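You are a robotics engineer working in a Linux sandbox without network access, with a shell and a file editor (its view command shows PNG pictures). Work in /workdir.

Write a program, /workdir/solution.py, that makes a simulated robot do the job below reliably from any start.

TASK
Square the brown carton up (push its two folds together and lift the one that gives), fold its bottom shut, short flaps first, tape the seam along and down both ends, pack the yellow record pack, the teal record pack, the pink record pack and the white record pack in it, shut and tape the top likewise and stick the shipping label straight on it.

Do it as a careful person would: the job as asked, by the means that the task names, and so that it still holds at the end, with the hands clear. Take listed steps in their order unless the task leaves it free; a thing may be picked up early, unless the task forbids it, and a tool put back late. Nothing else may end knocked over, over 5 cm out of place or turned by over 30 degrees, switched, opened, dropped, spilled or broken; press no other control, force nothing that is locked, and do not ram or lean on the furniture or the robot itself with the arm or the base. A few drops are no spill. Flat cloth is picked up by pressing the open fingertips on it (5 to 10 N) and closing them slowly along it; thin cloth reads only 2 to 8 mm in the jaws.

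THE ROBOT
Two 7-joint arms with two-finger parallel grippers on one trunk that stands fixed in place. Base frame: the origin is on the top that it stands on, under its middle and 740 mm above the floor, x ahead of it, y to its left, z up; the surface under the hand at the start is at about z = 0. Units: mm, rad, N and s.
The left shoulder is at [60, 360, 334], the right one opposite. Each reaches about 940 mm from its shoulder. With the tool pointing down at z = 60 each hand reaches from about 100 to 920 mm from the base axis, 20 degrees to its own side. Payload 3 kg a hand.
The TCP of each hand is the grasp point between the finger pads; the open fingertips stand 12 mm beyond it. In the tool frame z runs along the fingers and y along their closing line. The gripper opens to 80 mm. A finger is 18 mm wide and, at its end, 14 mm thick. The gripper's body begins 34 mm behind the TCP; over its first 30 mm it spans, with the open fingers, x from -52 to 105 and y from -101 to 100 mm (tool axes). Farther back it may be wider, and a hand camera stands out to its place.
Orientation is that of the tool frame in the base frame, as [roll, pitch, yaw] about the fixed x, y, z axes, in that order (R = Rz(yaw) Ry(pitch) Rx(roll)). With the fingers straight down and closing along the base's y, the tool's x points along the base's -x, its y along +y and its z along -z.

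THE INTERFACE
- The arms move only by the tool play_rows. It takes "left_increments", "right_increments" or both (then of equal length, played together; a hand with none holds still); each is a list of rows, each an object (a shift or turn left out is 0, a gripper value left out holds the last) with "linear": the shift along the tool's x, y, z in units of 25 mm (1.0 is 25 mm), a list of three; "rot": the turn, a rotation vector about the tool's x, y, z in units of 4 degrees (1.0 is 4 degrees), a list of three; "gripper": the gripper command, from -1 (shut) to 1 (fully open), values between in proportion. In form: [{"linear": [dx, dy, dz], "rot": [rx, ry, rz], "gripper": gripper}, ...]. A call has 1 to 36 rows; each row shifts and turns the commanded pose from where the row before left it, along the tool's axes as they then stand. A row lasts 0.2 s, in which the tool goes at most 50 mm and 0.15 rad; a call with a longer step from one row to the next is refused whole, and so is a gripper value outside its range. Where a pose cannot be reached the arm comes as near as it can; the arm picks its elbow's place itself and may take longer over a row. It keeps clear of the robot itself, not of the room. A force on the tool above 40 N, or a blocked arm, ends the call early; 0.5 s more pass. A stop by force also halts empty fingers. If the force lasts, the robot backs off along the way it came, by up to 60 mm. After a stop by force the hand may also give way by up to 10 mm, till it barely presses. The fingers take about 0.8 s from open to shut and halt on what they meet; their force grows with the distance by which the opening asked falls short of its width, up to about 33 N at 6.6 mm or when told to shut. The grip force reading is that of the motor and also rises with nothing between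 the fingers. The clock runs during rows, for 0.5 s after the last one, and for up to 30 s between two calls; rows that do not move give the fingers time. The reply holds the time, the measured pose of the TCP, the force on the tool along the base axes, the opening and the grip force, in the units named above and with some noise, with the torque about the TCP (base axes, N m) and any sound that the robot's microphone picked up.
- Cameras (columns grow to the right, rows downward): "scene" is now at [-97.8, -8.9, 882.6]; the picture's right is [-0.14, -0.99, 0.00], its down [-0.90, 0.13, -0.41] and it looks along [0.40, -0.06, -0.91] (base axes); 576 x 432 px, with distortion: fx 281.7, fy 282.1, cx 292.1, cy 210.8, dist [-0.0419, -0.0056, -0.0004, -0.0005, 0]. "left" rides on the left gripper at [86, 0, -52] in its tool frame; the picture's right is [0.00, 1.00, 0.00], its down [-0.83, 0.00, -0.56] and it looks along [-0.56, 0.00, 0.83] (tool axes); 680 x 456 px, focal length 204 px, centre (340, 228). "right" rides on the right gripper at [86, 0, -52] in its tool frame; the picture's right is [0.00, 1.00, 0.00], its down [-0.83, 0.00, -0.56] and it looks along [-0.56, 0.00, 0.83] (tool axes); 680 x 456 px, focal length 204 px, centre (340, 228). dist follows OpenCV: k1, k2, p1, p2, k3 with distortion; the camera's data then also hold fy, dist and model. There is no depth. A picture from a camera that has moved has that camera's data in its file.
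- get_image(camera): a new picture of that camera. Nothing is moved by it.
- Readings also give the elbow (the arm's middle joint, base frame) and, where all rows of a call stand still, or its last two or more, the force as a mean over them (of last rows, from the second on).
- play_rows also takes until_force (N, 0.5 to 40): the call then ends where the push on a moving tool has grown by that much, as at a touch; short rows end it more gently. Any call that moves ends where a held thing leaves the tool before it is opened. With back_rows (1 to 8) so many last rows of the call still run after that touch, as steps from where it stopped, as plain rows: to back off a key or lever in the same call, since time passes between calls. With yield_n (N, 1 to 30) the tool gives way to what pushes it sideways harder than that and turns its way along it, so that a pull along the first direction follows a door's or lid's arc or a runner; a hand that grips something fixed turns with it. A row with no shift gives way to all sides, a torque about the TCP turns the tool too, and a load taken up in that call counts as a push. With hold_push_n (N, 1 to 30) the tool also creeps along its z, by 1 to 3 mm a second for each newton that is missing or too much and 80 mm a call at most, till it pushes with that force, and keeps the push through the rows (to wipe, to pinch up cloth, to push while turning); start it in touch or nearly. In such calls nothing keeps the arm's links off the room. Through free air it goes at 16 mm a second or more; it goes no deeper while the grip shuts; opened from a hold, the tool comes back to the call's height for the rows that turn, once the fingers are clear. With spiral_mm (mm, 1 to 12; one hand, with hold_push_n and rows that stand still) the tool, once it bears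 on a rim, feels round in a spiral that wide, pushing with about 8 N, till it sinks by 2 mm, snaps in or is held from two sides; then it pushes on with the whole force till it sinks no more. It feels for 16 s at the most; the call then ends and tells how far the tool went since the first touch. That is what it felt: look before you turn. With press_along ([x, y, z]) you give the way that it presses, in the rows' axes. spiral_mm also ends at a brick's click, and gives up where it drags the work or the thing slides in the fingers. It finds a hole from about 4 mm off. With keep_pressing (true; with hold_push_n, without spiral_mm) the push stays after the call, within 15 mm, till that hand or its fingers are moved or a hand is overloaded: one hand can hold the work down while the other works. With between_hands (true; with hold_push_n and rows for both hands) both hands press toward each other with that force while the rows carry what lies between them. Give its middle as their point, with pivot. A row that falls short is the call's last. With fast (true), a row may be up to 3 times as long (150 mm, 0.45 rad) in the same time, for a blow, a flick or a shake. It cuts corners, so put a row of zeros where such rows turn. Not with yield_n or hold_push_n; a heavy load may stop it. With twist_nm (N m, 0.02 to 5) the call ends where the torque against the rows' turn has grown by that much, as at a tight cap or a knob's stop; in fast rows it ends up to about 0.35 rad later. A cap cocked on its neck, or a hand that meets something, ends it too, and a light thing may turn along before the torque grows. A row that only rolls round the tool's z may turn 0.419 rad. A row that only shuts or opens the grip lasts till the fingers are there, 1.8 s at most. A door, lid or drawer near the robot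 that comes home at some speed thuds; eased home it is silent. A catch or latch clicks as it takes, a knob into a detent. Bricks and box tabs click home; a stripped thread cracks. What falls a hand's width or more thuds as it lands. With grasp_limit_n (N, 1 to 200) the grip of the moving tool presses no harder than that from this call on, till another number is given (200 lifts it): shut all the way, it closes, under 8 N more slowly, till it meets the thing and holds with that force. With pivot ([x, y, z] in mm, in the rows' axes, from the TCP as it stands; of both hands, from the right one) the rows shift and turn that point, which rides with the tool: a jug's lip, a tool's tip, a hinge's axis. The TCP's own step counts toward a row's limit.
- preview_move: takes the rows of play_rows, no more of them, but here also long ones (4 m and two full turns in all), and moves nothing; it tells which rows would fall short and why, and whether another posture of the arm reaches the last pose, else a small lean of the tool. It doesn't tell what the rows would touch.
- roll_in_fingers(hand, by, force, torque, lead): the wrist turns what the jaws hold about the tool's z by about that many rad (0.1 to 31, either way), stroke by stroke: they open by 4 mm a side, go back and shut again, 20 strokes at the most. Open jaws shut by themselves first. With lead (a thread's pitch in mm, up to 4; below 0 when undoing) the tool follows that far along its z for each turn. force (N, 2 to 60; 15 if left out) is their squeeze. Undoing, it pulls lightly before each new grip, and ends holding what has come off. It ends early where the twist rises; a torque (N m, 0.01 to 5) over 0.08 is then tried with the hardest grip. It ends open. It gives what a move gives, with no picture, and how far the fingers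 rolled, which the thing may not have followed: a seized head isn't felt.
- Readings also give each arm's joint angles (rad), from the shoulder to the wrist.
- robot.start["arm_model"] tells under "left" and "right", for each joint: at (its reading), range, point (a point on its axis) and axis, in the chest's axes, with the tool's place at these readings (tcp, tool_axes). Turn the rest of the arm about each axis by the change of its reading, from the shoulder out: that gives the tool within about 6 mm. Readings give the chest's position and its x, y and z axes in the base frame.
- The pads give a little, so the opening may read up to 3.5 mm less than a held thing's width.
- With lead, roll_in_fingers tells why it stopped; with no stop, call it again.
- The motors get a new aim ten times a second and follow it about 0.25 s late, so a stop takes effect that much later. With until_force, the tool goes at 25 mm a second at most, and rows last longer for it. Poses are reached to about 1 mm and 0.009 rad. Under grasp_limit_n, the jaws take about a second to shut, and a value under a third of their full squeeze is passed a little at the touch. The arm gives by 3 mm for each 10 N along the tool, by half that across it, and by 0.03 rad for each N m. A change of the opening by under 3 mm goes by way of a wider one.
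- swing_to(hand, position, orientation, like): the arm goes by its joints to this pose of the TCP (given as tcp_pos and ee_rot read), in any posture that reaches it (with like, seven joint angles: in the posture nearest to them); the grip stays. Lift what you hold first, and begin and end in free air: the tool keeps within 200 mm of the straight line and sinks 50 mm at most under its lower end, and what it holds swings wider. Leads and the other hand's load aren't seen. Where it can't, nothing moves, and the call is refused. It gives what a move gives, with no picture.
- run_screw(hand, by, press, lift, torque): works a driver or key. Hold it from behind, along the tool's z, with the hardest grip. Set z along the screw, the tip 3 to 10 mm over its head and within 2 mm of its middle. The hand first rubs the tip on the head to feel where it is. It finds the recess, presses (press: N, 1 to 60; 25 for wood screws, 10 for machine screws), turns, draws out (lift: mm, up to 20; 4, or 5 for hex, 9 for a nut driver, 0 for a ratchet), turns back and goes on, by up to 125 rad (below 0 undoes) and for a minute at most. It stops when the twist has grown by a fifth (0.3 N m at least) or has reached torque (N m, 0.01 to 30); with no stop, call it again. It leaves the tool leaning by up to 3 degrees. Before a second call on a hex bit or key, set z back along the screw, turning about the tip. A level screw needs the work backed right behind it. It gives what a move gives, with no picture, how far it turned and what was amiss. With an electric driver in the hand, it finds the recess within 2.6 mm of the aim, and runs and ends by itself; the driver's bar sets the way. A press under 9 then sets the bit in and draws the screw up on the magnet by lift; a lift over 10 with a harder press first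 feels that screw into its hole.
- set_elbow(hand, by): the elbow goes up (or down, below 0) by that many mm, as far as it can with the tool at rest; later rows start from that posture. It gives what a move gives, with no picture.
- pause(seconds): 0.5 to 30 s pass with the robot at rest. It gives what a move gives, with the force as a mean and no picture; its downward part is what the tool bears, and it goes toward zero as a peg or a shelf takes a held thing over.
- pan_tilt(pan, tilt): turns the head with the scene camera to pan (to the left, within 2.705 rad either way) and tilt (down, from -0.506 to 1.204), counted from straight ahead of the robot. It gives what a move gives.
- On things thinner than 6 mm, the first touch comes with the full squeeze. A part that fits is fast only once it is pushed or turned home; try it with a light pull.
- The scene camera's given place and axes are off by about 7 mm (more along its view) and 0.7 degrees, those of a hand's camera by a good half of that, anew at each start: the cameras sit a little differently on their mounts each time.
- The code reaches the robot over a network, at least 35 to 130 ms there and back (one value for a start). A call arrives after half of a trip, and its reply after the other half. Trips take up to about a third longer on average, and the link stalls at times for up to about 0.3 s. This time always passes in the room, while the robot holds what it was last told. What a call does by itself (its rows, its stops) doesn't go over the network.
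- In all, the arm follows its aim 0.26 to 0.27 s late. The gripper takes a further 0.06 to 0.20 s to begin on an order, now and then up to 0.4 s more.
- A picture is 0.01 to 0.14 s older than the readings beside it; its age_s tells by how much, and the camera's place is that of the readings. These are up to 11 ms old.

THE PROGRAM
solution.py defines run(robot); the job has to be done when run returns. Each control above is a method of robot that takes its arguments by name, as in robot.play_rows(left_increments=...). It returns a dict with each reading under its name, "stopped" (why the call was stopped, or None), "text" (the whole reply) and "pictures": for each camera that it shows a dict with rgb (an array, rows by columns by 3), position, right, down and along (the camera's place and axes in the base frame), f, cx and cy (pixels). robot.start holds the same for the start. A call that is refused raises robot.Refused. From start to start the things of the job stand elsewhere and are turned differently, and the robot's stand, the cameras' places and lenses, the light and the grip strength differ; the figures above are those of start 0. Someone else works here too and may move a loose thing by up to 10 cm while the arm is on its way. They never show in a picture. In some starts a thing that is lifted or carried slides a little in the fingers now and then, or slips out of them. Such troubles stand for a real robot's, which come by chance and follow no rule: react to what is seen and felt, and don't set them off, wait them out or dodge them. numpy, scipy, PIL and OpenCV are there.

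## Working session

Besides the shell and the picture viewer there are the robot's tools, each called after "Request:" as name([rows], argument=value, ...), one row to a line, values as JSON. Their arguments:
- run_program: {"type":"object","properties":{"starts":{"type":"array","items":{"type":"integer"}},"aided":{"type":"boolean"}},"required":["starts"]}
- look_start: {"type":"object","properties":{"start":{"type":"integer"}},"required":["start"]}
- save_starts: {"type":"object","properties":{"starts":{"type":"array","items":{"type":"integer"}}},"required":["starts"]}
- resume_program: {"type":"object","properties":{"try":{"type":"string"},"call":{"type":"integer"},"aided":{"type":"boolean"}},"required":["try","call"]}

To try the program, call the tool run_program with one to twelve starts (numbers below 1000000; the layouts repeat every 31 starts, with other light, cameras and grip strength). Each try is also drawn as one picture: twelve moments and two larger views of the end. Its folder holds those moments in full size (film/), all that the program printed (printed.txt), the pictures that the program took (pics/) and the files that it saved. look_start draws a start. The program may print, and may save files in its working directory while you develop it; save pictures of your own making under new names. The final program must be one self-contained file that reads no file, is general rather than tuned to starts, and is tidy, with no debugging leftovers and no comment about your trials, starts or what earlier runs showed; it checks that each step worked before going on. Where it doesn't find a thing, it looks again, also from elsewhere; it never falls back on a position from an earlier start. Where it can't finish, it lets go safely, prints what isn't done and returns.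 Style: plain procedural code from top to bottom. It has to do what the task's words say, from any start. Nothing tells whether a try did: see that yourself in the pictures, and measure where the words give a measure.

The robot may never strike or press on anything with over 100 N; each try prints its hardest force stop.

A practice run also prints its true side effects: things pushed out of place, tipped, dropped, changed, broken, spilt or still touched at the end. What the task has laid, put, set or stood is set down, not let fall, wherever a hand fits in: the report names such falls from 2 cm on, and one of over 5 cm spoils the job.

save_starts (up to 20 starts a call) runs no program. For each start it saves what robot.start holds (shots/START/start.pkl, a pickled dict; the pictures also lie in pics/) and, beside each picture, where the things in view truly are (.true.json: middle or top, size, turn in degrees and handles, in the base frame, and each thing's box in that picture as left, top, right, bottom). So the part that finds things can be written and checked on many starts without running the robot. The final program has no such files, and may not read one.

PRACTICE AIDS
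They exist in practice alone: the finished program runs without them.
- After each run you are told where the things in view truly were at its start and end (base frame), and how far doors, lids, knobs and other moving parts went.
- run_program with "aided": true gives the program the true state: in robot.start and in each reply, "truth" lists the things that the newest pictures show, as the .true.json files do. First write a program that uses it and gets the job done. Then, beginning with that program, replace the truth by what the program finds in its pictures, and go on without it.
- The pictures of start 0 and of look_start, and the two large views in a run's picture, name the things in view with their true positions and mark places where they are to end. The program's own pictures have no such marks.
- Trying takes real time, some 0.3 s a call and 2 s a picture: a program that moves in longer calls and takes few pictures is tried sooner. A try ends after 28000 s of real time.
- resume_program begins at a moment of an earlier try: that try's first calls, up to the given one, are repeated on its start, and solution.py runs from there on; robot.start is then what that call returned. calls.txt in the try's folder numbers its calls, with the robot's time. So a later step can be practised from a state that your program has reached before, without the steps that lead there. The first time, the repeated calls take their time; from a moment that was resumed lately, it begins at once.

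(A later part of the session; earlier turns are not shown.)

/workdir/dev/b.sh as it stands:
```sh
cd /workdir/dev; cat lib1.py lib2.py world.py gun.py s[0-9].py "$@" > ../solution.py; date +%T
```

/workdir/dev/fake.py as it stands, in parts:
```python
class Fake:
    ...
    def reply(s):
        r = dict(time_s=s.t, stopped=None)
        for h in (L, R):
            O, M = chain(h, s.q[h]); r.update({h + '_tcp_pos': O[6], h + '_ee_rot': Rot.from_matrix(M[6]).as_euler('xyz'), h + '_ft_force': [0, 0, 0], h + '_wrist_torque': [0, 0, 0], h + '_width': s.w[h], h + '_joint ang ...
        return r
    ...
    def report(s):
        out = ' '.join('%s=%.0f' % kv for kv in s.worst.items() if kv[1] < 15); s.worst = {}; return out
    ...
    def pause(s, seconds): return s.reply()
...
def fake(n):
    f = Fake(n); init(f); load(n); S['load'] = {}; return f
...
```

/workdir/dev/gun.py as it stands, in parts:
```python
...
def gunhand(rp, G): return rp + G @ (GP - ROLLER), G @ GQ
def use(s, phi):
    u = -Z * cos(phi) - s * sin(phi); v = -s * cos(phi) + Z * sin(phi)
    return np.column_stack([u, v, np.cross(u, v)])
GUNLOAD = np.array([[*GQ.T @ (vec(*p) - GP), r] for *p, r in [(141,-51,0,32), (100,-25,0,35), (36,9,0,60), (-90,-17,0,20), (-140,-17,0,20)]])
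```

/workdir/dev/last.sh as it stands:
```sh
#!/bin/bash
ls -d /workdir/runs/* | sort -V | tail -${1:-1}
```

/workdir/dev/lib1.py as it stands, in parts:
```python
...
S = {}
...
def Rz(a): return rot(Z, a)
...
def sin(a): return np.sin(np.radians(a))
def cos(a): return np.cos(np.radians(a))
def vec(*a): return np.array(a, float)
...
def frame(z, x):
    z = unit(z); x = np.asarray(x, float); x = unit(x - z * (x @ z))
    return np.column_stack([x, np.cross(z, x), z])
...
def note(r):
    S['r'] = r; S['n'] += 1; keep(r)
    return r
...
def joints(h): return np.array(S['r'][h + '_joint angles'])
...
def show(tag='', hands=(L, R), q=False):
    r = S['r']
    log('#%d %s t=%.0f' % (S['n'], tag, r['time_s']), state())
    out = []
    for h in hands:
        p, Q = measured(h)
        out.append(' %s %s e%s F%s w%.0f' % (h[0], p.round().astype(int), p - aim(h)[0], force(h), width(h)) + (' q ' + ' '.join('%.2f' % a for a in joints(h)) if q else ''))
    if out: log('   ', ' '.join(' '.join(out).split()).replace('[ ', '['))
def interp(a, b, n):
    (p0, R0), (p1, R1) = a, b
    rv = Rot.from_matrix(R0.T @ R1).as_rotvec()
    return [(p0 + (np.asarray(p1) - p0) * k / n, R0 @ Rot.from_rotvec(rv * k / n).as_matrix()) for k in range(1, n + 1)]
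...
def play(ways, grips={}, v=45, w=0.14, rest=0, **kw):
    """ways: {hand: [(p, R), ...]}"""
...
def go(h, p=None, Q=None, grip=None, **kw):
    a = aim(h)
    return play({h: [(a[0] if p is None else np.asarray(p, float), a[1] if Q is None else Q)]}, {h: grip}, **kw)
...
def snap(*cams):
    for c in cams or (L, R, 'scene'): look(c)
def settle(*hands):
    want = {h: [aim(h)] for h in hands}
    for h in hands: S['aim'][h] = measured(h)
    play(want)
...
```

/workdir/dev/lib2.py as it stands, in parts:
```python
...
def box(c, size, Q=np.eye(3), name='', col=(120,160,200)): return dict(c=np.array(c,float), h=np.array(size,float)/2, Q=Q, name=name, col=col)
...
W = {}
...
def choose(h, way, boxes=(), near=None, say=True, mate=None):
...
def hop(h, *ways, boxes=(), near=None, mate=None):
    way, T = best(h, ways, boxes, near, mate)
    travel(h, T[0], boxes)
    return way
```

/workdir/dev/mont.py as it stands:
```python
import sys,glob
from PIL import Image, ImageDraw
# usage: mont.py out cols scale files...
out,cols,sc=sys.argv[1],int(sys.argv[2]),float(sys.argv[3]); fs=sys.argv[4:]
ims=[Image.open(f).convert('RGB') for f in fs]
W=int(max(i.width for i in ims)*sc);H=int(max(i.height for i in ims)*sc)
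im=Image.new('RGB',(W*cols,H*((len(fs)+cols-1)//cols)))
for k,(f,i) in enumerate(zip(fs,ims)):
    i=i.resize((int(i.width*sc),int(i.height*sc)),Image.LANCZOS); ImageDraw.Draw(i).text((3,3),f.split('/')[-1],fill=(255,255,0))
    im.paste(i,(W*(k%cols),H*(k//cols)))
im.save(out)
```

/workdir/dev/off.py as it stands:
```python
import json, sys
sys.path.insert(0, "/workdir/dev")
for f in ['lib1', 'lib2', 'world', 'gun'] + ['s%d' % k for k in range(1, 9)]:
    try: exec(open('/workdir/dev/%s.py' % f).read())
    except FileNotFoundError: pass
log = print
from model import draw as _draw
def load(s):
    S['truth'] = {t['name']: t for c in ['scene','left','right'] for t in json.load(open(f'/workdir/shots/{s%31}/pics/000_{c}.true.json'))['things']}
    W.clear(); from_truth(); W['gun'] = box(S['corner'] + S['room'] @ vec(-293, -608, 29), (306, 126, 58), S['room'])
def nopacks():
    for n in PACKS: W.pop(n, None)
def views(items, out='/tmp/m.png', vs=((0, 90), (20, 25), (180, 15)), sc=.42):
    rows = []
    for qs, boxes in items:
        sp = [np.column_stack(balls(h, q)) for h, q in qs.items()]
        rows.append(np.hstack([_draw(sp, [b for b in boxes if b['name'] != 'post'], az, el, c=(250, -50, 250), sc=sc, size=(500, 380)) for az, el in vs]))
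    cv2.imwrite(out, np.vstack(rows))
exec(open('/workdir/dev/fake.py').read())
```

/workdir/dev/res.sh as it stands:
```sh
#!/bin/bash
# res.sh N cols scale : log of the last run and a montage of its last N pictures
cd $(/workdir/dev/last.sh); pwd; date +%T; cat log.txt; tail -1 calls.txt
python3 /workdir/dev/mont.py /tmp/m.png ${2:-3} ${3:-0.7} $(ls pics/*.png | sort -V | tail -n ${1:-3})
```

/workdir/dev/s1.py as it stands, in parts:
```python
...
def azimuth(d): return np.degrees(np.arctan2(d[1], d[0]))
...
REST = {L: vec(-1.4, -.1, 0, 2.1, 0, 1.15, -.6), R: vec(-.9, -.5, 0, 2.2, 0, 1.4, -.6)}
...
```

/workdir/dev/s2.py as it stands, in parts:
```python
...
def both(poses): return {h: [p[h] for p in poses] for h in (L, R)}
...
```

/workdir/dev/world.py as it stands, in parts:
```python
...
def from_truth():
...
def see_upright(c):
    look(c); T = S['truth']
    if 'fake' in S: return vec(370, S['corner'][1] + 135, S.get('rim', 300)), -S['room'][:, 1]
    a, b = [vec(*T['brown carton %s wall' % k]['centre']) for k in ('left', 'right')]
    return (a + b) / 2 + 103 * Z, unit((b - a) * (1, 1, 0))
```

```bash
cd /workdir/dev; ./res.sh 9 3 0.7 | cut -c1-900 | grep -v "choose\|route" | tail -70
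```

```text
/workdir/runs/035_start25
14:12:51
#7 near t=186 carton [353 375   2] y-83 t0 bB=0 bT=-1 bw=104 fB=0 lT=0 lw=76 rB=0 rT=0 rw=76
    l [338 493 94] e[-1.1 0.6 -0.2] F[1.1 0.9 0.3] w80 r [373 214 95] e[0.1 0.3 1.4] F[0.1 -0.6 -0.3] w79
#8 pinch t=189 carton [356 356   2] y-82 t0 bB=0 bT=-1 bw=91 fB=0 lT=0 lw=89 rB=0 rT=0 rw=89
    l [340 474 95] e[-1. 3.9 1.1] F[-2.6 8. 1.5] w80 r [371 234 94] e[0.5 -1.7 0.5] F[1.6 -6.2 3.9] w80
#9 moved t=192 carton [370 168  13] y-90 t0 bB=0 bT=-1 bw=91 fB=0 lT=0 lw=89 rB=0 rT=0 rw=89
    l [372 288 106] e[-0.3 2.3 0.1] F[0.1 6. -1.8] w80 r [368 46 106] e[0.4 -3.3 0.3] F[-0.2 -6.6 -0. ] w80
#10 rolled t=196 carton [277 170 209] y-91 t90 bB=0 bT=-1 bw=91 fB=0 lT=0 lw=89 rB=0 rT=0 rw=89
    l [372 289 209] e[0.4 3.2 -0. ] F[-0.1 9.4 -1.4] w80 q 0.23 0.19 -0.66 2.68 1.18 1.80 1.03 r [369 47 209] e[0.8 -2.4 0.1] F[-0.1 -9.5 -0.5] w79 q -0.44 0.39 1.04 2.58 2.06 1.11 0.92
#11 down t=198 carton [277 171 196] y-91 t90 bB=0 bT=-1 bw=91 fB=0 lT=0 lw=89 rB=0 rT=0 rw=89
    l [372 289 197] e[0.1 3.6 -0.2] F[-0.2 8.9 -1. ] w80 r [369 47 196] e[0.7 -2.5 -0.9] F[0.2 -8.6 -0.7] w79
#12 open t=200 carton [276 171 194] y-90 t90 bB=0 bT=-0 bw=92 fB=0 lT=0 lw=88 rB=0 rT=0 rw=88
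    l [369 310 197] e[-0. -0.2 0.3] F[0.5 0. -0.4] w80 r [371 26 197] e[-0.4 0.8 0.4] F[-0.7 -0.4 0. ] w79
[368. 168. 297.] [ 0. -1.  0.]
{'left wall': ([368.0, 275.0, 194.0], [458.0, 270.0, 194.0]), 'left top flap': ([368.0, 275.0, 49.0], [368.0, 275.0, 95.0]), 'back wall': ([459.0, 165.0, 194.0], [457.0, 60.0, 194.0]), 'left bottom flap': ([368.0, 275.0, 339.0], [368.0, 275.0, 293.0]), 'back top flap': ([460.0, 165.0, 45.0], [459.0, 165.0, 91.0]), 'back bottom flap': ([459.0, 165.0, 343.0], [459.0, 165.0, 297.0]), 'front top flap': ([501.0, 392.0, 2.0], [455.0, 387.0, 2.0]), 'front bottom flap': ([276.0, 171.0, 343.0], [276.0, 171.0, 297.0]), '': ([276.0, 171.0, 194.0], None), 'right wall': ([368.0, 61.0, 194.0], [277.0, 66.0, 194.0]), 'right top flap': ([367.0, 61.0, 49.0], [367.0, 61.0, 95.0]), 'right bottom flap': ([367.0, 62.0, 339.0], [367.0, 61.0, 293.0])}
72777135.2955827
11104797157.938562
  #17 {'right hand out of reach, approached as far as the arm can': 'row 8 (row 8: joint 5, 6 at its end (1 is at the shoulder); short by 12.0 mm and 0.07 rad)'}
#17 SHORT t=206 carton [276 171 194] y-90 t90 bB=0 bw=92 fB=0 lB=0 lT=0 lw=88 rB=0 rT=0 rw=88
    l [398 363 362] e[0. 0. 0.] F[-0.6 -0.9 -0.6] w0 q -1.69 -1.05 0.93 2.49 1.11 2.21 2.07 r [396 -29 350] e[0. 0. 0.] F[-0.3 -0.1 0.3] w0 q -0.93 0.76 1.80 2.12 2.85 -0.57 0.86
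ABORT short
113 205.9 s get_image
```

View /tmp/m.png

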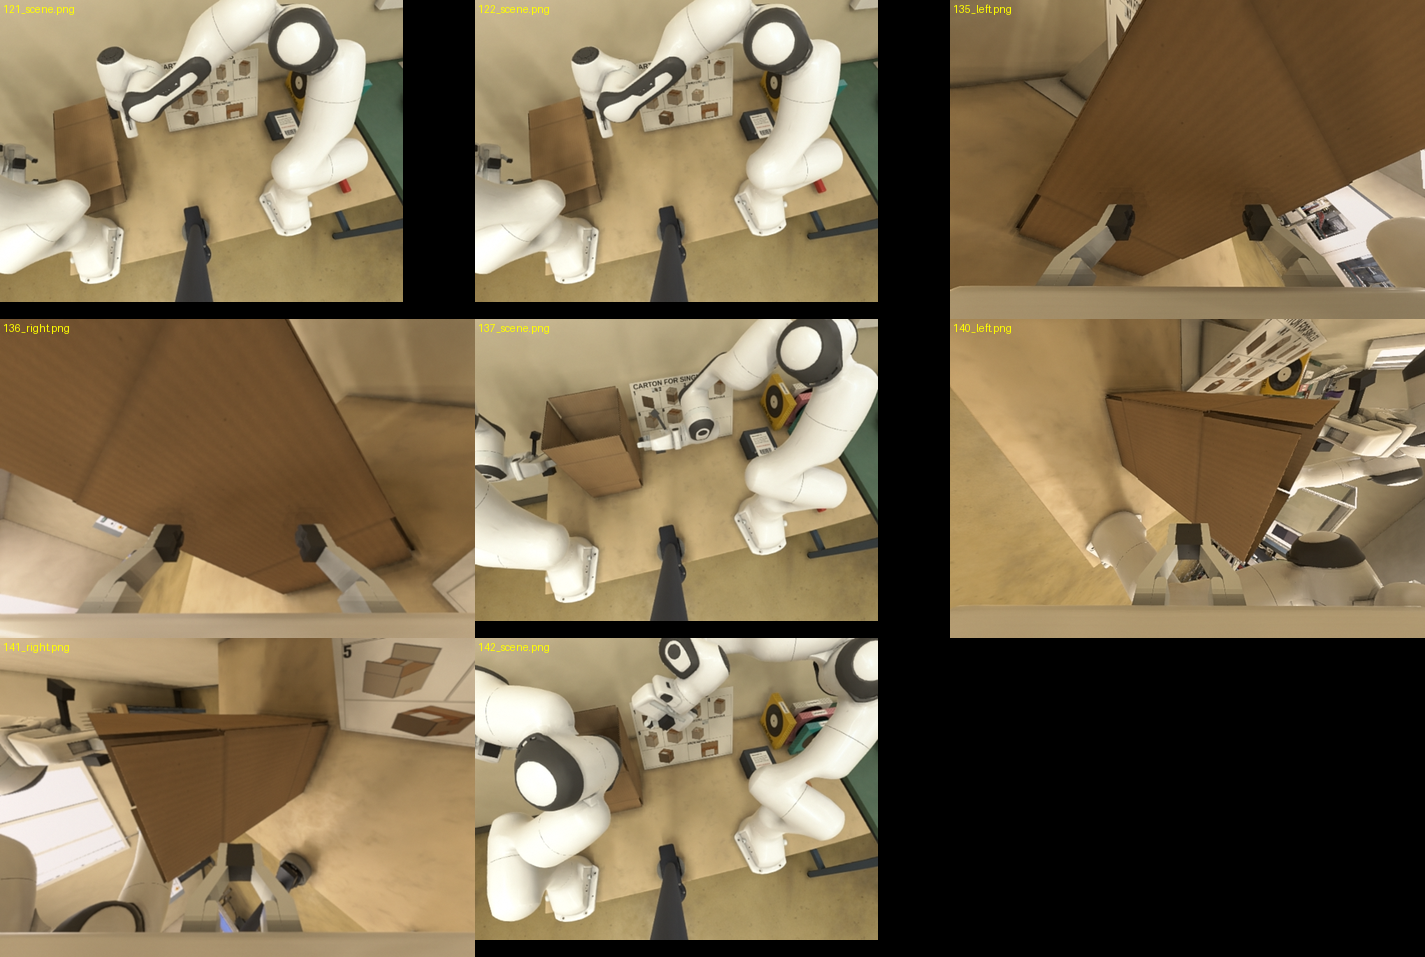

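```bash
cd /workdir/dev
cat > s3.py <<'E'
def touching(point, normal, Q, opening=0):
    """Pose in which the fingertips, centred on point, just touch the plane through it."""
    return point - 12 * Q[:, 2] + normal * (9 * abs(normal @ Q[:, 0]) + (opening / 2 + 14) * abs(normal @ Q[:, 1])), Q
def on_flap(hinge, out, angle, radius, Q, opening=0, off=0):
    along = Z * cos(angle) - out * sin(angle); normal = out * cos(angle) + Z * sin(angle)
    return touching(hinge + radius * along + (2 + off) * normal, normal, Q, opening)
def at_short(rim, u, angle, radius, off=0, side=-1):
    far = side * np.cross(Z, u)
    return {h: on_flap(rim + 107 * out + 30 * far - 4 * Z, out, angle, radius, frame(-Z - out, far), off=off) for h, out in ((L, -u), (R, u))}
def carton(rim, u, flaps=92): return box(vec(*rim[:2], (rim[2] + flaps) / 2), (220, 190, rim[2] + flaps), Rz(azimuth(u)), 'carton')
E
cat > /tmp/t.py <<'E'
exec(open('/workdir/dev/off.py').read())
load(25); nopacks()
for rim in (vec(370,165,297),vec(370,165,210),vec(420,165,297)):
  for side in (1,-1):
    u=-Y; way = both([at_short(rim, u, 0, 60, 50,side), at_short(rim, u, 0, 60, 5,side)] + [at_short(rim, u, a, 55,0,side) for a in (30, 60, 90)])
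    for h in (L,R): choose(h,way[h],[carton(rim,u)])
E
python3 /tmp/t.py
```

```text
   choose left cost 0.14 hand 127 wall lim 0.23 env 159 own 106 in -135 0.5 -0.8 -0.7 2.7 0.3 1.2 -3.3 -> 0.7 -0.7 -0.6 2.8 0.5 0.9 -3.3
   choose right cost 0.14 hand 127 wall lim 0.41 env 176 own 256 in 54 0.6 -0.4 0.0 2.5 1.0 0.7 -3.2 -> 0.7 -0.1 0.2 2.3 1.2 0.5 -3.2
   choose left cost 0.11 hand 231 wall lim 0.13 env 135 own 91 in 52 -0.3 -0.8 -0.1 2.7 0.7 1.5 -0.5 -> -0.2 -0.8 0.2 2.9 1.0 1.3 -0.5
   choose right cost 0.08 hand 202 post lim 0.37 env 133 own 202 in 45 0.4 -0.6 0.3 2.7 1.2 0.8 -0.0 -> 0.5 -0.2 0.5 2.4 1.3 0.5 -0.1
   choose left cost 0.16 hand 127 wall lim 0.18 env 127 own 94 in -304 1.0 -1.4 -1.4 2.7 -0.6 1.1 -2.7 -> 1.3 -1.3 -1.5 2.9 -0.8 0.7 -2.5
   choose right cost 0.14 hand 99 leaflet lim 0.39 env 177 own 120 in -47 -1.1 1.0 1.6 2.6 -0.9 0.3 -2.0 -> -0.5 0.8 1.3 2.4 -0.9 0.0 -1.8
   choose left cost 0.32 hand 186 table lim 0.06 env 122 own 50 in 103 -0.6 -0.6 0.2 2.9 0.8 1.4 -0.8 -> -0.4 -0.7 0.5 3.0 1.2 1.2 -0.7
   choose right cost 0.09 hand 182 leaflet lim 0.32 env 138 own 172 in 76 0.2 -0.4 0.6 2.7 1.5 0.7 -0.3 -> 0.3 0.1 0.8 2.4 1.6 0.3 -0.5
   choose left cost 0.14 hand 77 wall lim 0.35 env 172 own 156 in -226 1.0 -1.0 -1.1 2.5 -0.0 1.1 -3.0 -> 1.2 -0.9 -1.1 2.7 0.0 0.7 -3.0
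   choose right cost 0.14 hand 77 wall lim 0.40 env 180 own 289 in 68 0.5 -0.2 0.1 2.4 1.0 0.8 -3.2 -> 0.6 0.0 0.2 2.2 1.1 0.6 -3.2
   choose left cost 0.05 hand 181 wall lim 0.25 env 197 own 133 in 1 -0.1 -0.6 -0.2 2.6 0.7 1.4 -0.5 -> 0.0 -0.6 0.0 2.8 0.9 1.1 -0.4
   choose right cost 0.08 hand 181 wall lim 0.48 env 166 own 239 in 55 0.4 -0.4 0.3 2.6 1.1 0.8 -0.1 -> 0.4 -0.1 0.5 2.4 1.2 0.5 -0.1
```

```bash
cd /workdir/dev; cat > e1.py <<'E'
def main(robot):
    rim, u = see_upright('scene'); from_truth()
    way = both([at_short(rim, u, 0, 60, 50), at_short(rim, u, 0, 60, 5)] + [at_short(rim, u, a, 55) for a in (30, 60, 90)])
    for h in (L, R): hop(h, way[h], boxes=[carton(rim, u)])
    play(both([at_short(rim, u, 0, 60, 5)]), {L: 0, R: 0}, v=10); show('ready', q=True)
    for a in (15, 30, 45, 60, 75, 90, 97):
        play(both([at_short(rim, u, a, 55)]), v=6, rest=6); show(a)
    snap()
    for k in range(3): pause(8); show('dwell')
    for a in (85, 70, 55, 40, 20):
        play(both([at_short(rim, u, a, 55)]), v=6, rest=6); show(a)
    for k in range(2): pause(10); show('free')
    snap()
E
./b.sh e1.py
```

```text
14:18:42
```

Request:
resume_program(try="035_start25", call=109, aided=true)

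```text
start 25: the program ran to its end; ended at 285 s after 28 calls; force stops 0; side effects: none; picture: runs/036_start25/film.png
truly, at the start (base frame, mm): yellow record pack middle [139.0, 155.0, 92.0], turned -88.0 degrees; brown carton inside top [117.0, -90.0, 94.0], turned -90.0 degrees; teal record pack middle [219.0, 159.0, 92.0], turned -91.0 degrees; pink record pack middle [299.0, 155.0, 92.0], turned -90.0 degrees; white record pack middle [379.0, 159.0, 92.0], turned -92.0 degrees; shipping label middle [324.0, -470.0, 75.0], turned -90.0 degrees; leaflet middle [540.0, -180.0, 133.0], turned -90.0 degrees; brown carton back top flap middle [363.0, -270.0, 12.0], turned to 0.0 degrees (shut 90.0, open 0.0); brown carton front top flap middle [363.0, -90.0, 2.0], turned to 0.0 degrees (shut 90.0, open 0.0); brown carton left top flap middle [359.0, -75.0, 9.0], turned to 0.0 degrees (shut 90.0, open 0.0); label feeder middle [350.0, -470.0, 38.0], turned -90.0 degrees; brown carton back wall middle [214.0, -270.0, 12.0], turned to 178.0 degrees (shut 90.0, open 0.0)
truly, at the end (base frame, mm): brown carton middle [276.0, 171.0, 194.0], turned -91.0 degrees; brown carton inside top [368.0, 170.0, 291.0], turned -91.0 degrees; teal record pack middle [391.0, -750.0, 92.0], turned 90.0 degrees; shipping label middle [324.0, -470.0, 75.0], turned -90.0 degrees; brown carton right bottom flap middle [367.0, 98.0, 319.0], turned to 55.8 degrees (shut 90.0, open 0.0); brown carton left bottom flap middle [368.0, 236.0, 318.0], turned to 56.5 degrees (shut 90.0, open 0.0); brown carton front bottom flap middle [276.0, 171.0, 343.0], turned to 0.4 degrees (shut 90.0, open 0.0); brown carton back bottom flap middle [459.0, 163.0, 343.0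], turned to 0.0 degrees (shut 90.0, open 0.0); brown carton right wall middle [366.0, 60.0, 194.0], turned to 88.2 degrees (shut 90.0, open 0.0); brown carton left wall middle [370.0, 274.0, 194.0], turned to 88.2 degrees (shut 90.0, open 0.0); brown carton back wall middle [459.0, 163.0, 194.0], turned to 91.8 degrees (shut 90.0, open 0.0); brown carton right top flap middle [366.0, 60.0, 49.0], turned to -0.0 degrees (shut 90.0, open 0.0); brown carton left top flap middle [370.0, 274.0, 49.0], turned to 0.0 degrees (shut 90.0, open 0.0); brown carton front top flap middle [277.0, 171.0, 45.0], turned to 0.9 degrees (shut 90.0, open 0.0); leaflet middle [543.0, -179.0, 133.0], turned -91.0 degrees
truly, parts that move: brown carton back top flap turns from 90 (shut) to 0 (open) degrees: 0 at the start, -0.9 to 0 on the way, -0.5 at the end; brown carton front top flap turns from 90 (shut) to 0 (open) degrees: 0 at the start, 0 to 0.9 on the way, 0.9 at the end; brown carton left top flap turns from 90 (shut) to 0 (open) degrees: 0 at the start, 0 to 0 on the way, 0 at the end; brown carton back wall turns from 90 (shut) to 0 (open) degrees: 178 at the start, 90.8 to 178 on the way, 91.8 at the end; brown carton left wall turns from 90 (shut) to 0 (open) degrees: 75.8 at the start, 75.8 to 89.2 on the way, 88.2 at the end; brown carton right wall turns from 90 (shut) to 0 (open) degrees: 75.8 at the start, 75.8 to 89.2 on the way, 88.2 at the end; brown carton left bottom flap turns from 90 (shut) to 0 (open) degrees: 0 at the start, 0 to 95 on the way, 56.5 at the end; brown carton right top flap turns from 90 (shut) to 0 (open) degrees: -0 at the start, -0 to -0 on the way, -0 at the end
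```

```bash
cd /workdir/dev; ./res.sh 6 3 0.7 | cut -c1-200 | grep -v "choose\|route" | tail -70
```

```text
/workdir/runs/036_start25
14:20:59
#5 ready t=209 carton [276 171 194] y-90 t90 bB=0 bw=92 fB=0 lB=0 lT=0 lw=88 rB=0 rT=0 rw=88
    l [337 299 362] e[-1.3 -1. 0.9] F[0.3 -0.5 0.1] w0 q -0.39 -0.84 0.09 2.79 0.79 1.54 -0.52 r [338 36 361] e[0. 0.3 -0.2] F[1.1 0.9 0.3] w0 q 0.42 -0.45 0.44 2.58 1.22 0.70 -0.01
#6 15 t=212 carton [276 171 194] y-90 t90 bB=0 bw=92 fB=0 lB=13 lT=0 lw=88 rB=13 rT=0 rw=88
    l [338 279 358] e[-0.4 0.8 1.6] F[-1.7 3.4 3.8] w0 r [339 57 358] e[0.8 -1.4 1.3] F[1.3 -3.6 2.1] w0
#7 30 t=214 carton [277 172 194] y-91 t90 bB=0 bw=92 fB=0 lB=29 lT=0 lw=88 rB=28 rT=0 rw=88
    l [339 262 352] e[1. 1.3 0.4] F[-1.2 4.3 1.6] w0 r [339 74 352] e[0.6 -0.6 0.5] F[0.8 -4.6 0.5] w0
#8 45 t=217 carton [276 171 194] y-91 t90 bB=0 bw=92 fB=0 lB=44 lT=0 lw=88 rB=44 rT=0 rw=88
    l [338 247 343] e[-0.1 1.3 0.9] F[-0.5 5.8 0.8] w0 r [338 89 342] e[0.5 -0.9 0.1] F[1.2 -4.6 1.6] w0
#9 60 t=219 carton [277 171 194] y-91 t90 bB=0 bw=91 fB=0 lB=56 lT=0 lw=89 rB=56 rT=0 rw=89
    l [339 240 336] e[1. 1.8 2.2] F[-0.4 7.9 1.4] w0 r [338 96 335] e[0.2 -1.7 1.1] F[0.9 -6.7 3. ] w0
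#10 75 t=221 carton [277 171 194] y-91 t90 bB=0 bw=91 fB=0 lB=72 lT=0 lw=89 rB=71 rT=0 rw=89
    l [339 235 326] e[0.9 1.9 1.4] F[0.2 5.3 3.7] w0 r [339 102 326] e[1.2 -1.6 1.9] F[-0.4 -6.2 3.4] w0
#11 90 t=223 carton [276 171 194] y-91 t90 bB=0 bw=91 fB=0 lB=88 lT=0 lw=89 rB=86 rT=0 rw=89
    l [338 230 314] e[0.1 1.1 1.1] F[0. 4.4 4.1] w0 r [339 107 316] e[0.7 -0.5 2.2] F[0.4 -4.8 4.3] w0
#12 97 t=225 carton [277 171 194] y-91 t90 bB=0 bw=91 fB=0 lB=95 lT=0 lw=89 rB=94 rT=0 rw=89
    l [339 228 309] e[0.6 1.1 1. ] F[-0.4 3.2 4.6] w0 r [339 108 309] e[1. -0.6 1.7] F[0.8 -3.7 4.1] w0
#16 dwell t=234 carton [277 171 194] y-91 t90 bB=0 bw=91 fB=0 fT=0 lB=95 lw=89 rB=94 rT=0 rw=89
    l [339 228 308] e[0.6 1. 0.8] F[-0.2 3.2 4.1] w0 r [339 108 309] e[0.9 -0.5 1.6] F[0.8 -3.1 4. ] w0
#17 dwell t=243 carton [277 171 194] y-91 t90 bB=0 bw=91 fB=0 fT=0 lB=95 lw=89 rB=94 rT=0 rw=89
    l [338 228 308] e[0.5 0.9 0.8] F[-0.2 2.8 3.9] w0 r [339 108 309] e[0.8 -0.4 1.6] F[0.8 -2.8 3.9] w0
#18 dwell t=252 carton [277 171 194] y-91 t90 bB=0 bw=91 fB=0 fT=0 lB=95 lw=89 rB=94 rT=0 rw=89
    l [338 228 308] e[0.5 0.8 0.8] F[-0.1 2.6 3.9] w0 r [339 108 309] e[0.8 -0.3 1.6] F[0.7 -2.5 3.9] w0
#19 85 t=254 carton [276 171 194] y-91 t90 bB=0 bw=91 fB=0 fT=1 lB=84 lw=89 rB=83 rT=0 rw=89
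    l [338 230 318] e[0.1 0.1 0.3] F[0.1 -1.6 2.5] w0 r [338 107 318] e[0.3 0.5 0.9] F[-0.9 1.7 2.6] w0
#20 70 t=256 carton [276 171 194] y-91 t90 bB=0 bw=92 fB=0 fT=1 lB=71 lw=88 rB=69 rT=0 rw=88
    l [337 235 327] e[-0.6 0.2 -0.5] F[-0. 0.2 1.3] w0 r [339 102 329] e[0.7 0.4 0.9] F[0.4 -1.2 0.8] w0
#21 55 t=258 carton [276 171 194] y-91 t90 bB=0 bw=92 fB=0 fT=1 lB=57 lw=88 rB=56 rT=0 rw=88
    l [339 241 336] e[0.8 -0.1 -0.9] F[-0.1 0.3 0.7] w0 r [338 96 336] e[0.1 1. -0.2] F[-0. -0.1 0.1] w0
#22 40 t=261 carton [276 171 194] y-91 t90 bB=0 bw=92 fB=0 fT=1 lB=56 lw=88 rB=56 rT=0 rw=88
    l [339 250 346] e[1. -0.7 0.6] F[-0. -0.2 -0.1] w0 r [337 86 346] e[-0.6 0.3 0.4] F[-0. -0.1 -0. ] w0
#23 20 t=263 carton [276 171 194] y-91 t90 bB=0 bw=92 fB=0 fT=1 lB=56 lw=88 rB=56 rT=0 rw=88
    l [338 271 356] e[0.4 -0.7 0.5] F[0. 0.1 0.1] w0 r [338 65 355] e[0. 0.7 -0.7] F[-0.2 0.1 0.1] w0
#24 free t=274 carton [276 171 194] y-91 t90 bB=0 bw=92 fB=0 fT=1 lB=56 lw=88 rB=56 rT=0 rw=88
    l [338 271 356] e[0.4 -0.7 0.5] F[-0.1 0. 0.1] w0 r [338 65 355] e[0. 0.7 -0.7] F[0. 0. -0.] w0
#25 free t=285 carton [276 171 194] y-91 t90 bB=0 bw=92 fB=0 fT=1 lB=56 lw=88 rB=56 rT=0 rw=88
    l [338 271 356] e[0.4 -0.7 0.5] F[0. -0. 0.] w0 r [338 65 355] e[0. 0.7 -0.7] F[0.1 0. -0. ] w0
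137 284.9 s get_image
```

View /tmp/m.png

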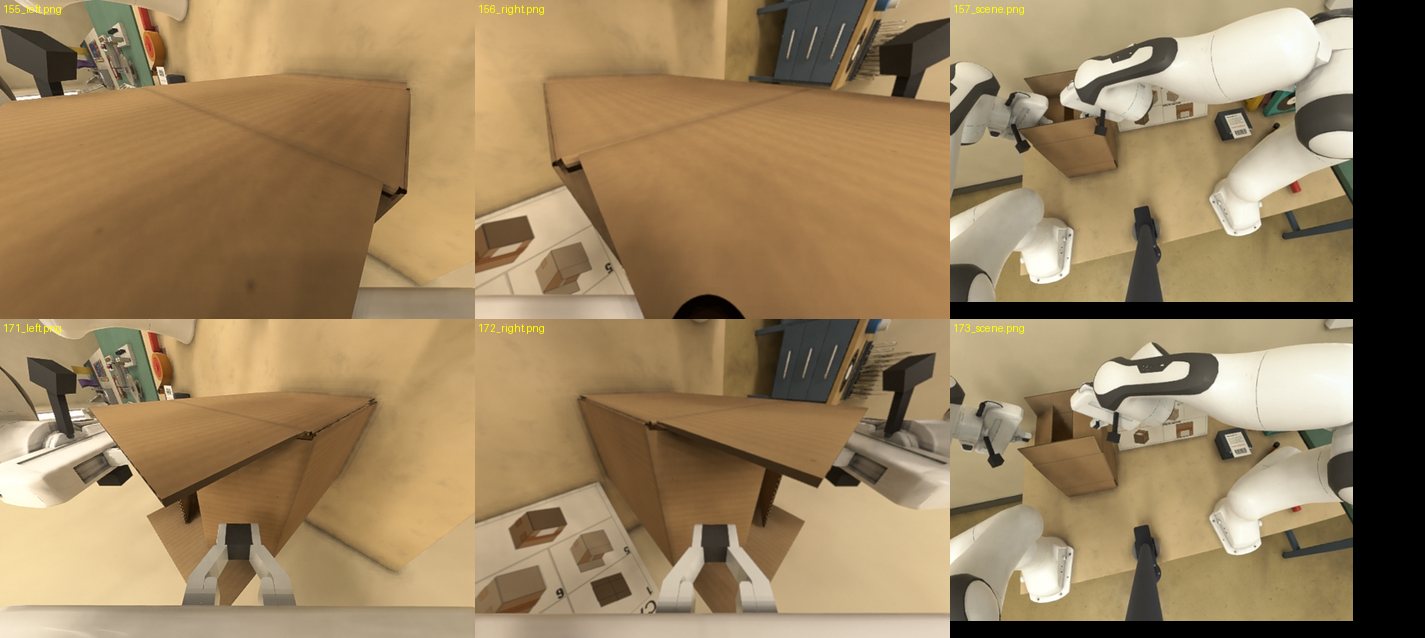

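```bash
cd /workdir/dev
cat >> s3.py <<'E'
def holding_short(rim, u, height):
    far = np.cross(Z, u)
    return touching(rim - 68 * far + (height - 2) * Z, Z, frame(-Z * cos(19) - far * sin(19), -far), 80)
def at_long(h, rim, u, angle, off=0, back=0):
    """The right hand works the far flap, the left one the near flap, each with one finger from its own end."""
    end = SG[h] * u; out = np.cross(Z, end); Q = frame(-Z * cos(60) - end * sin(60), end)
    along = Z * cos(angle) - out * sin(angle); normal = out * cos(angle) + Z * sin(angle)
    corner = rim + 91.5 * out + (84 + back) * end + np.interp(angle, (0, 90), (62, 70)) * along + (2 + off) * normal
    return corner - 22 * out - Q @ vec(9, 0, 12), Q
def fold_short(rim, u):
    way = both([at_short(rim, u, 0, 60, 50), at_short(rim, u, 0, 60, 5)] + [at_short(rim, u, a, 55) for a in range(15, 96, 10)])
    for h in (L, R): hop(h, way[h], boxes=[carton(rim, u)])
    play({h: way[h][1:2] for h in way}, {L: 0, R: 0}, v=10); play({h: way[h][2:] for h in way}, v=7); show('short')
    play(both([at_short(rim, u, 50, 58), at_short(rim, u, 20, 70, 60)]), v=20)
def fold_long(rim, u):
    hop(R, [at_long(R, rim, u, 0, 12, 50)] + [at_long(R, rim, u, a) for a in (0, 45, 90)], boxes=[carton(rim, u)]); go(R, grip=44)
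    hop(L, [holding_short(rim, u, k) for k in (125, 0)], boxes=[carton(rim, u)], mate=joints(R))
    go(L, *holding_short(rim, u, 60), grip=80, v=15); go(L, *holding_short(rim, u, 0), v=8, rest=2); show('hold')
    play({R: [at_long(R, rim, u, 0, 12)]}, v=15)
    for a in (0, 30, 60):
        play({R: [at_long(R, rim, u, a + k) for k in (0, 10, 20, 30)]}, v=7, rest=3); show(a + 30)
    snap('scene')
    go(R, *at_long(R, rim, u, 90, -2)); go(L, *holding_short(rim, u, 125), v=25); show('out')
    hop(L, [at_long(L, rim, u, 0, 12, 50)] + [at_long(L, rim, u, a) for a in (0, 45, 90)], boxes=[carton(rim, u)], mate=joints(R)); go(L, grip=44)
    play({L: [at_long(L, rim, u, 0, 12)]}, v=15)
    for a in (0, 30, 60):
        play({L: [at_long(L, rim, u, a + k) for k in (0, 10, 20, 30)]}, v=7, rest=3); show(a + 30)
    go(R, *at_long(R, rim, u, 90, 60, 60), v=20); show('shut')
E
cat > s4.py <<'E'
def gun_rest():
    b = W['gun']; return b['c'] + b['Q'] @ ROLLER, b['Q']
def take_gun():
    p, G = gun_rest(); S['gun rest'] = p, G; del W['gun']
    way = hop(R, [gunhand(p + k * Z, G) for k in (90, 0, 130)]); go(R, grip=50); settle(R)
    go(R, *way[1], v=15); go(R, grip=0); show('gun', (R,), True)
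    go(R, *way[2], v=25); S['load'] = {R: GUNLOAD}
def on_seam(rim, s, along, height, phi): return gunhand(rim + along * s + height * Z, use(s, phi))
E
cat > /tmp/t.py <<'E'
exec(open('/workdir/dev/off.py').read())
f=fake(25); nopacks(); S['fake']=2; f.q=dict(REST); note(f.reply())
for n, x in (('white', 512), ('pink', 452), ('teal', 392)): W[n] = box((x, -750, 92), (184, 32, 184), Rz(90))
rim,u=vec(368,168,297),-Y
fold_short(rim,u); print(f.report()); fold_long(rim,u); print(f.report()); take_gun(); print(f.report())
s=-u
for c in ((368,168),(400,168),(430,168),(460,168),(430,228),(460,228),(430,80)):
  for z in (297,210):
    rim=vec(*c,z); print(rim,end='')
    choose(R,[on_seam(rim,s,*k) for k in [(-160,-50,10),(-121,-50,10),(-121,0,10),(-109,14,10),(109,14,45),(121,0,45),(121,-50,45),(125,-50,25)]],[carton(rim,u,0)],mate=REST[L])
E
python3 /tmp/t.py | grep -v "^#\|^    [lr] \|^{" | cut -c1-185
```

```text
   choose left cost 0.11 hand 233 wall lim 0.12 env 126 own 88 in 78 -0.5 -0.8 0.0 2.7 0.7 1.6 -0.6 -> -0.3 -0.8 0.3 2.9 1.0 1.3 -0.5
   choose right cost 0.09 hand 200 post lim 0.37 env 131 own 201 in 48 0.4 -0.6 0.4 2.7 1.2 0.8 -0.0 -> 0.4 -0.2 0.6 2.4 1.4 0.5 -0.1
   route 2 2
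liml=12
   choose right cost 0.10 hand 85 wall lim 0.55 env 183 own 272 in 30 0.7 -0.2 -0.1 2.4 1.4 0.8 -1.9 -> 0.8 -0.2 0.1 2.5 1.7 0.6 -2.2
   route 3 2
   choose left cost 0.07 hand 207 wall lim 0.42 env 158 own 152 in 27 0.1 -0.7 0.4 2.3 0.3 1.7 0.3 -> 0.1 -0.6 0.4 2.6 0.4 1.4 0.3
   route 3 2
   choose left cost 0.19 hand 169 wall lim 0.11 env 124 own 58 in 93 -0.5 -0.9 -0.1 2.9 0.8 1.8 -2.2 -> -0.4 -0.6 0.2 2.8 1.1 1.5 -2.3
   route 3 2
arms=3 liml=8
   choose right cost 1.33 hand 50 table lim -0.00 env 131 own 48 in -45 -0.0 -0.8 -1.7 2.7 2.7 -0.5 -1.4 -> -0.2 -0.7 -1.5 2.7 2.8 -0.6 -1.4
   route 2 2
limr=-0
[368. 168. 297.]   choose right cost 6657258651729.00 hand -89 wall lim -1.00 env -45 own 68 in 325 2.8 -1.4 -1.0 2.4 -1.9 2.3 1.7 -> -20.5 -14.4 6.4 76.3 -4.5 33.3 -5.8
[368. 168. 210.]   choose right cost 72004899588.83 hand 76 post lim -1.00 env -66 own -22 in 297 0.6 -0.4 0.5 2.6 -1.1 0.9 1.8 -> -7.8 11.2 0.1 31.2 -14.0 10.7 41.8
[400. 168. 297.]   choose right cost 72004899430.27 hand 33 table lim -1.00 env -34 own -51 in 311 2.7 -1.3 -1.0 2.4 -2.0 2.2 1.6 -> -1.4 -0.9 2.3 7.2 -0.4 1.4 7.3
[400. 168. 210.]   choose right cost 87302922564.51 hand -70 wall lim -1.00 env -49 own -53 in 318 -1.5 0.3 2.6 2.5 -1.4 1.1 1.9 -> -19.6 33.2 0.6 74.6 77.4 -38.4 -7.7
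[430. 168. 297.]   choose right cost 73697045774253.86 hand -96 wall lim -1.00 env -51 own -39 in 319 -0.1 -0.6 0.9 2.4 -0.6 0.6 1.2 -> 63.6 -11.5 10.6 30.2 7.0 2.5 8.2
[430. 168. 210.]   choose right cost 72004899379.90 hand 138 post lim -1.00 env -45 own 48 in 323 -0.2 -0.5 1.1 2.5 -0.9 0.5 1.6 -> 20.1 -23.6 43.6 43.7 49.6 20.6 19.7
[460. 168. 297.]   choose right cost 74339034819.93 hand -65 table lim -1.00 env -49 own 90 in 305 -0.5 1.3 2.1 2.3 -2.1 2.1 1.5 -> 17.1 5.1 -13.3 6.0 9.1 -4.7 7.1
[460. 168. 210.]   choose right cost 72004899474.79 hand 168 post lim -1.00 env -57 own -30 in 316 2.7 -1.7 -1.2 2.5 -2.4 2.3 1.4 -> 114.3 -30.0 48.0 12.4 26.4 1.6 -5.3
[430. 228. 297.]   choose right cost 72004899408.71 hand 45 post lim -1.00 env -49 own -26 in 303 2.0 -0.3 -0.8 2.2 -1.3 1.2 1.7 -> -45.7 -26.4 -16.6 37.8 -12.7 -10.9 -36.8
[430. 228. 210.]   choose right cost 72004899471.71 hand 33 table lim -1.00 env -59 own 60 in 320 -0.5 -0.6 1.4 2.4 -0.6 0.5 1.4 -> 20.2 -23.7 -83.4 18.8 25.8 14.3 -17.8
[460. 228. 297.]   choose right cost 74539426109.78 hand -65 wall lim -1.00 env -69 own -38 in 313 2.4 1.4 -1.8 2.2 0.8 0.7 0.3 -> 57.9 7.0 3.5 18.5 -16.4 -0.8 20.5
[460. 228. 210.]   choose right cost 72005898174.77 hand -41 post lim -1.00 env -10 own -48 in 303 2.7 -0.8 -1.4 2.2 -1.8 1.6 1.8 -> -8.0 77.6 33.4 58.0 -16.2 20.1 48.9
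[430.  80. 297.]   choose right cost 0.78 hand 138 post lim 0.42 env 19 own 159 in 285 0.4 -0.6 0.4 2.6 -1.0 0.6 1.4 -> 0.7 0.6 0.9 1.4 -1.5 1.7 1.4
[430.  80. 210.]   choose right cost 4.47 hand 138 post lim 0.34 env -17 own 123 in 278 0.3 -0.5 0.5 2.7 -1.2 0.5 1.7 -> 0.7 0.7 0.8 1.5 -1.5 1.6 1.5
```

```bash
cd /workdir/dev; wc -l *.py; ls /workdir /workdir/tries 2>/dev/null | head -80
```

```text
   13 e1.py
   54 fake.py
    7 gun.py
   18 kin.py
  134 lib1.py
  141 lib2.py
   77 model.py
   11 mont.py
   19 off.py
   68 s1.py
   52 s2.py
   38 s3.py
    8 s4.py
   27 vis.py
   27 world.py
  694 total
/workdir:
dev
pics
runs
shots
solution.py
start0
```

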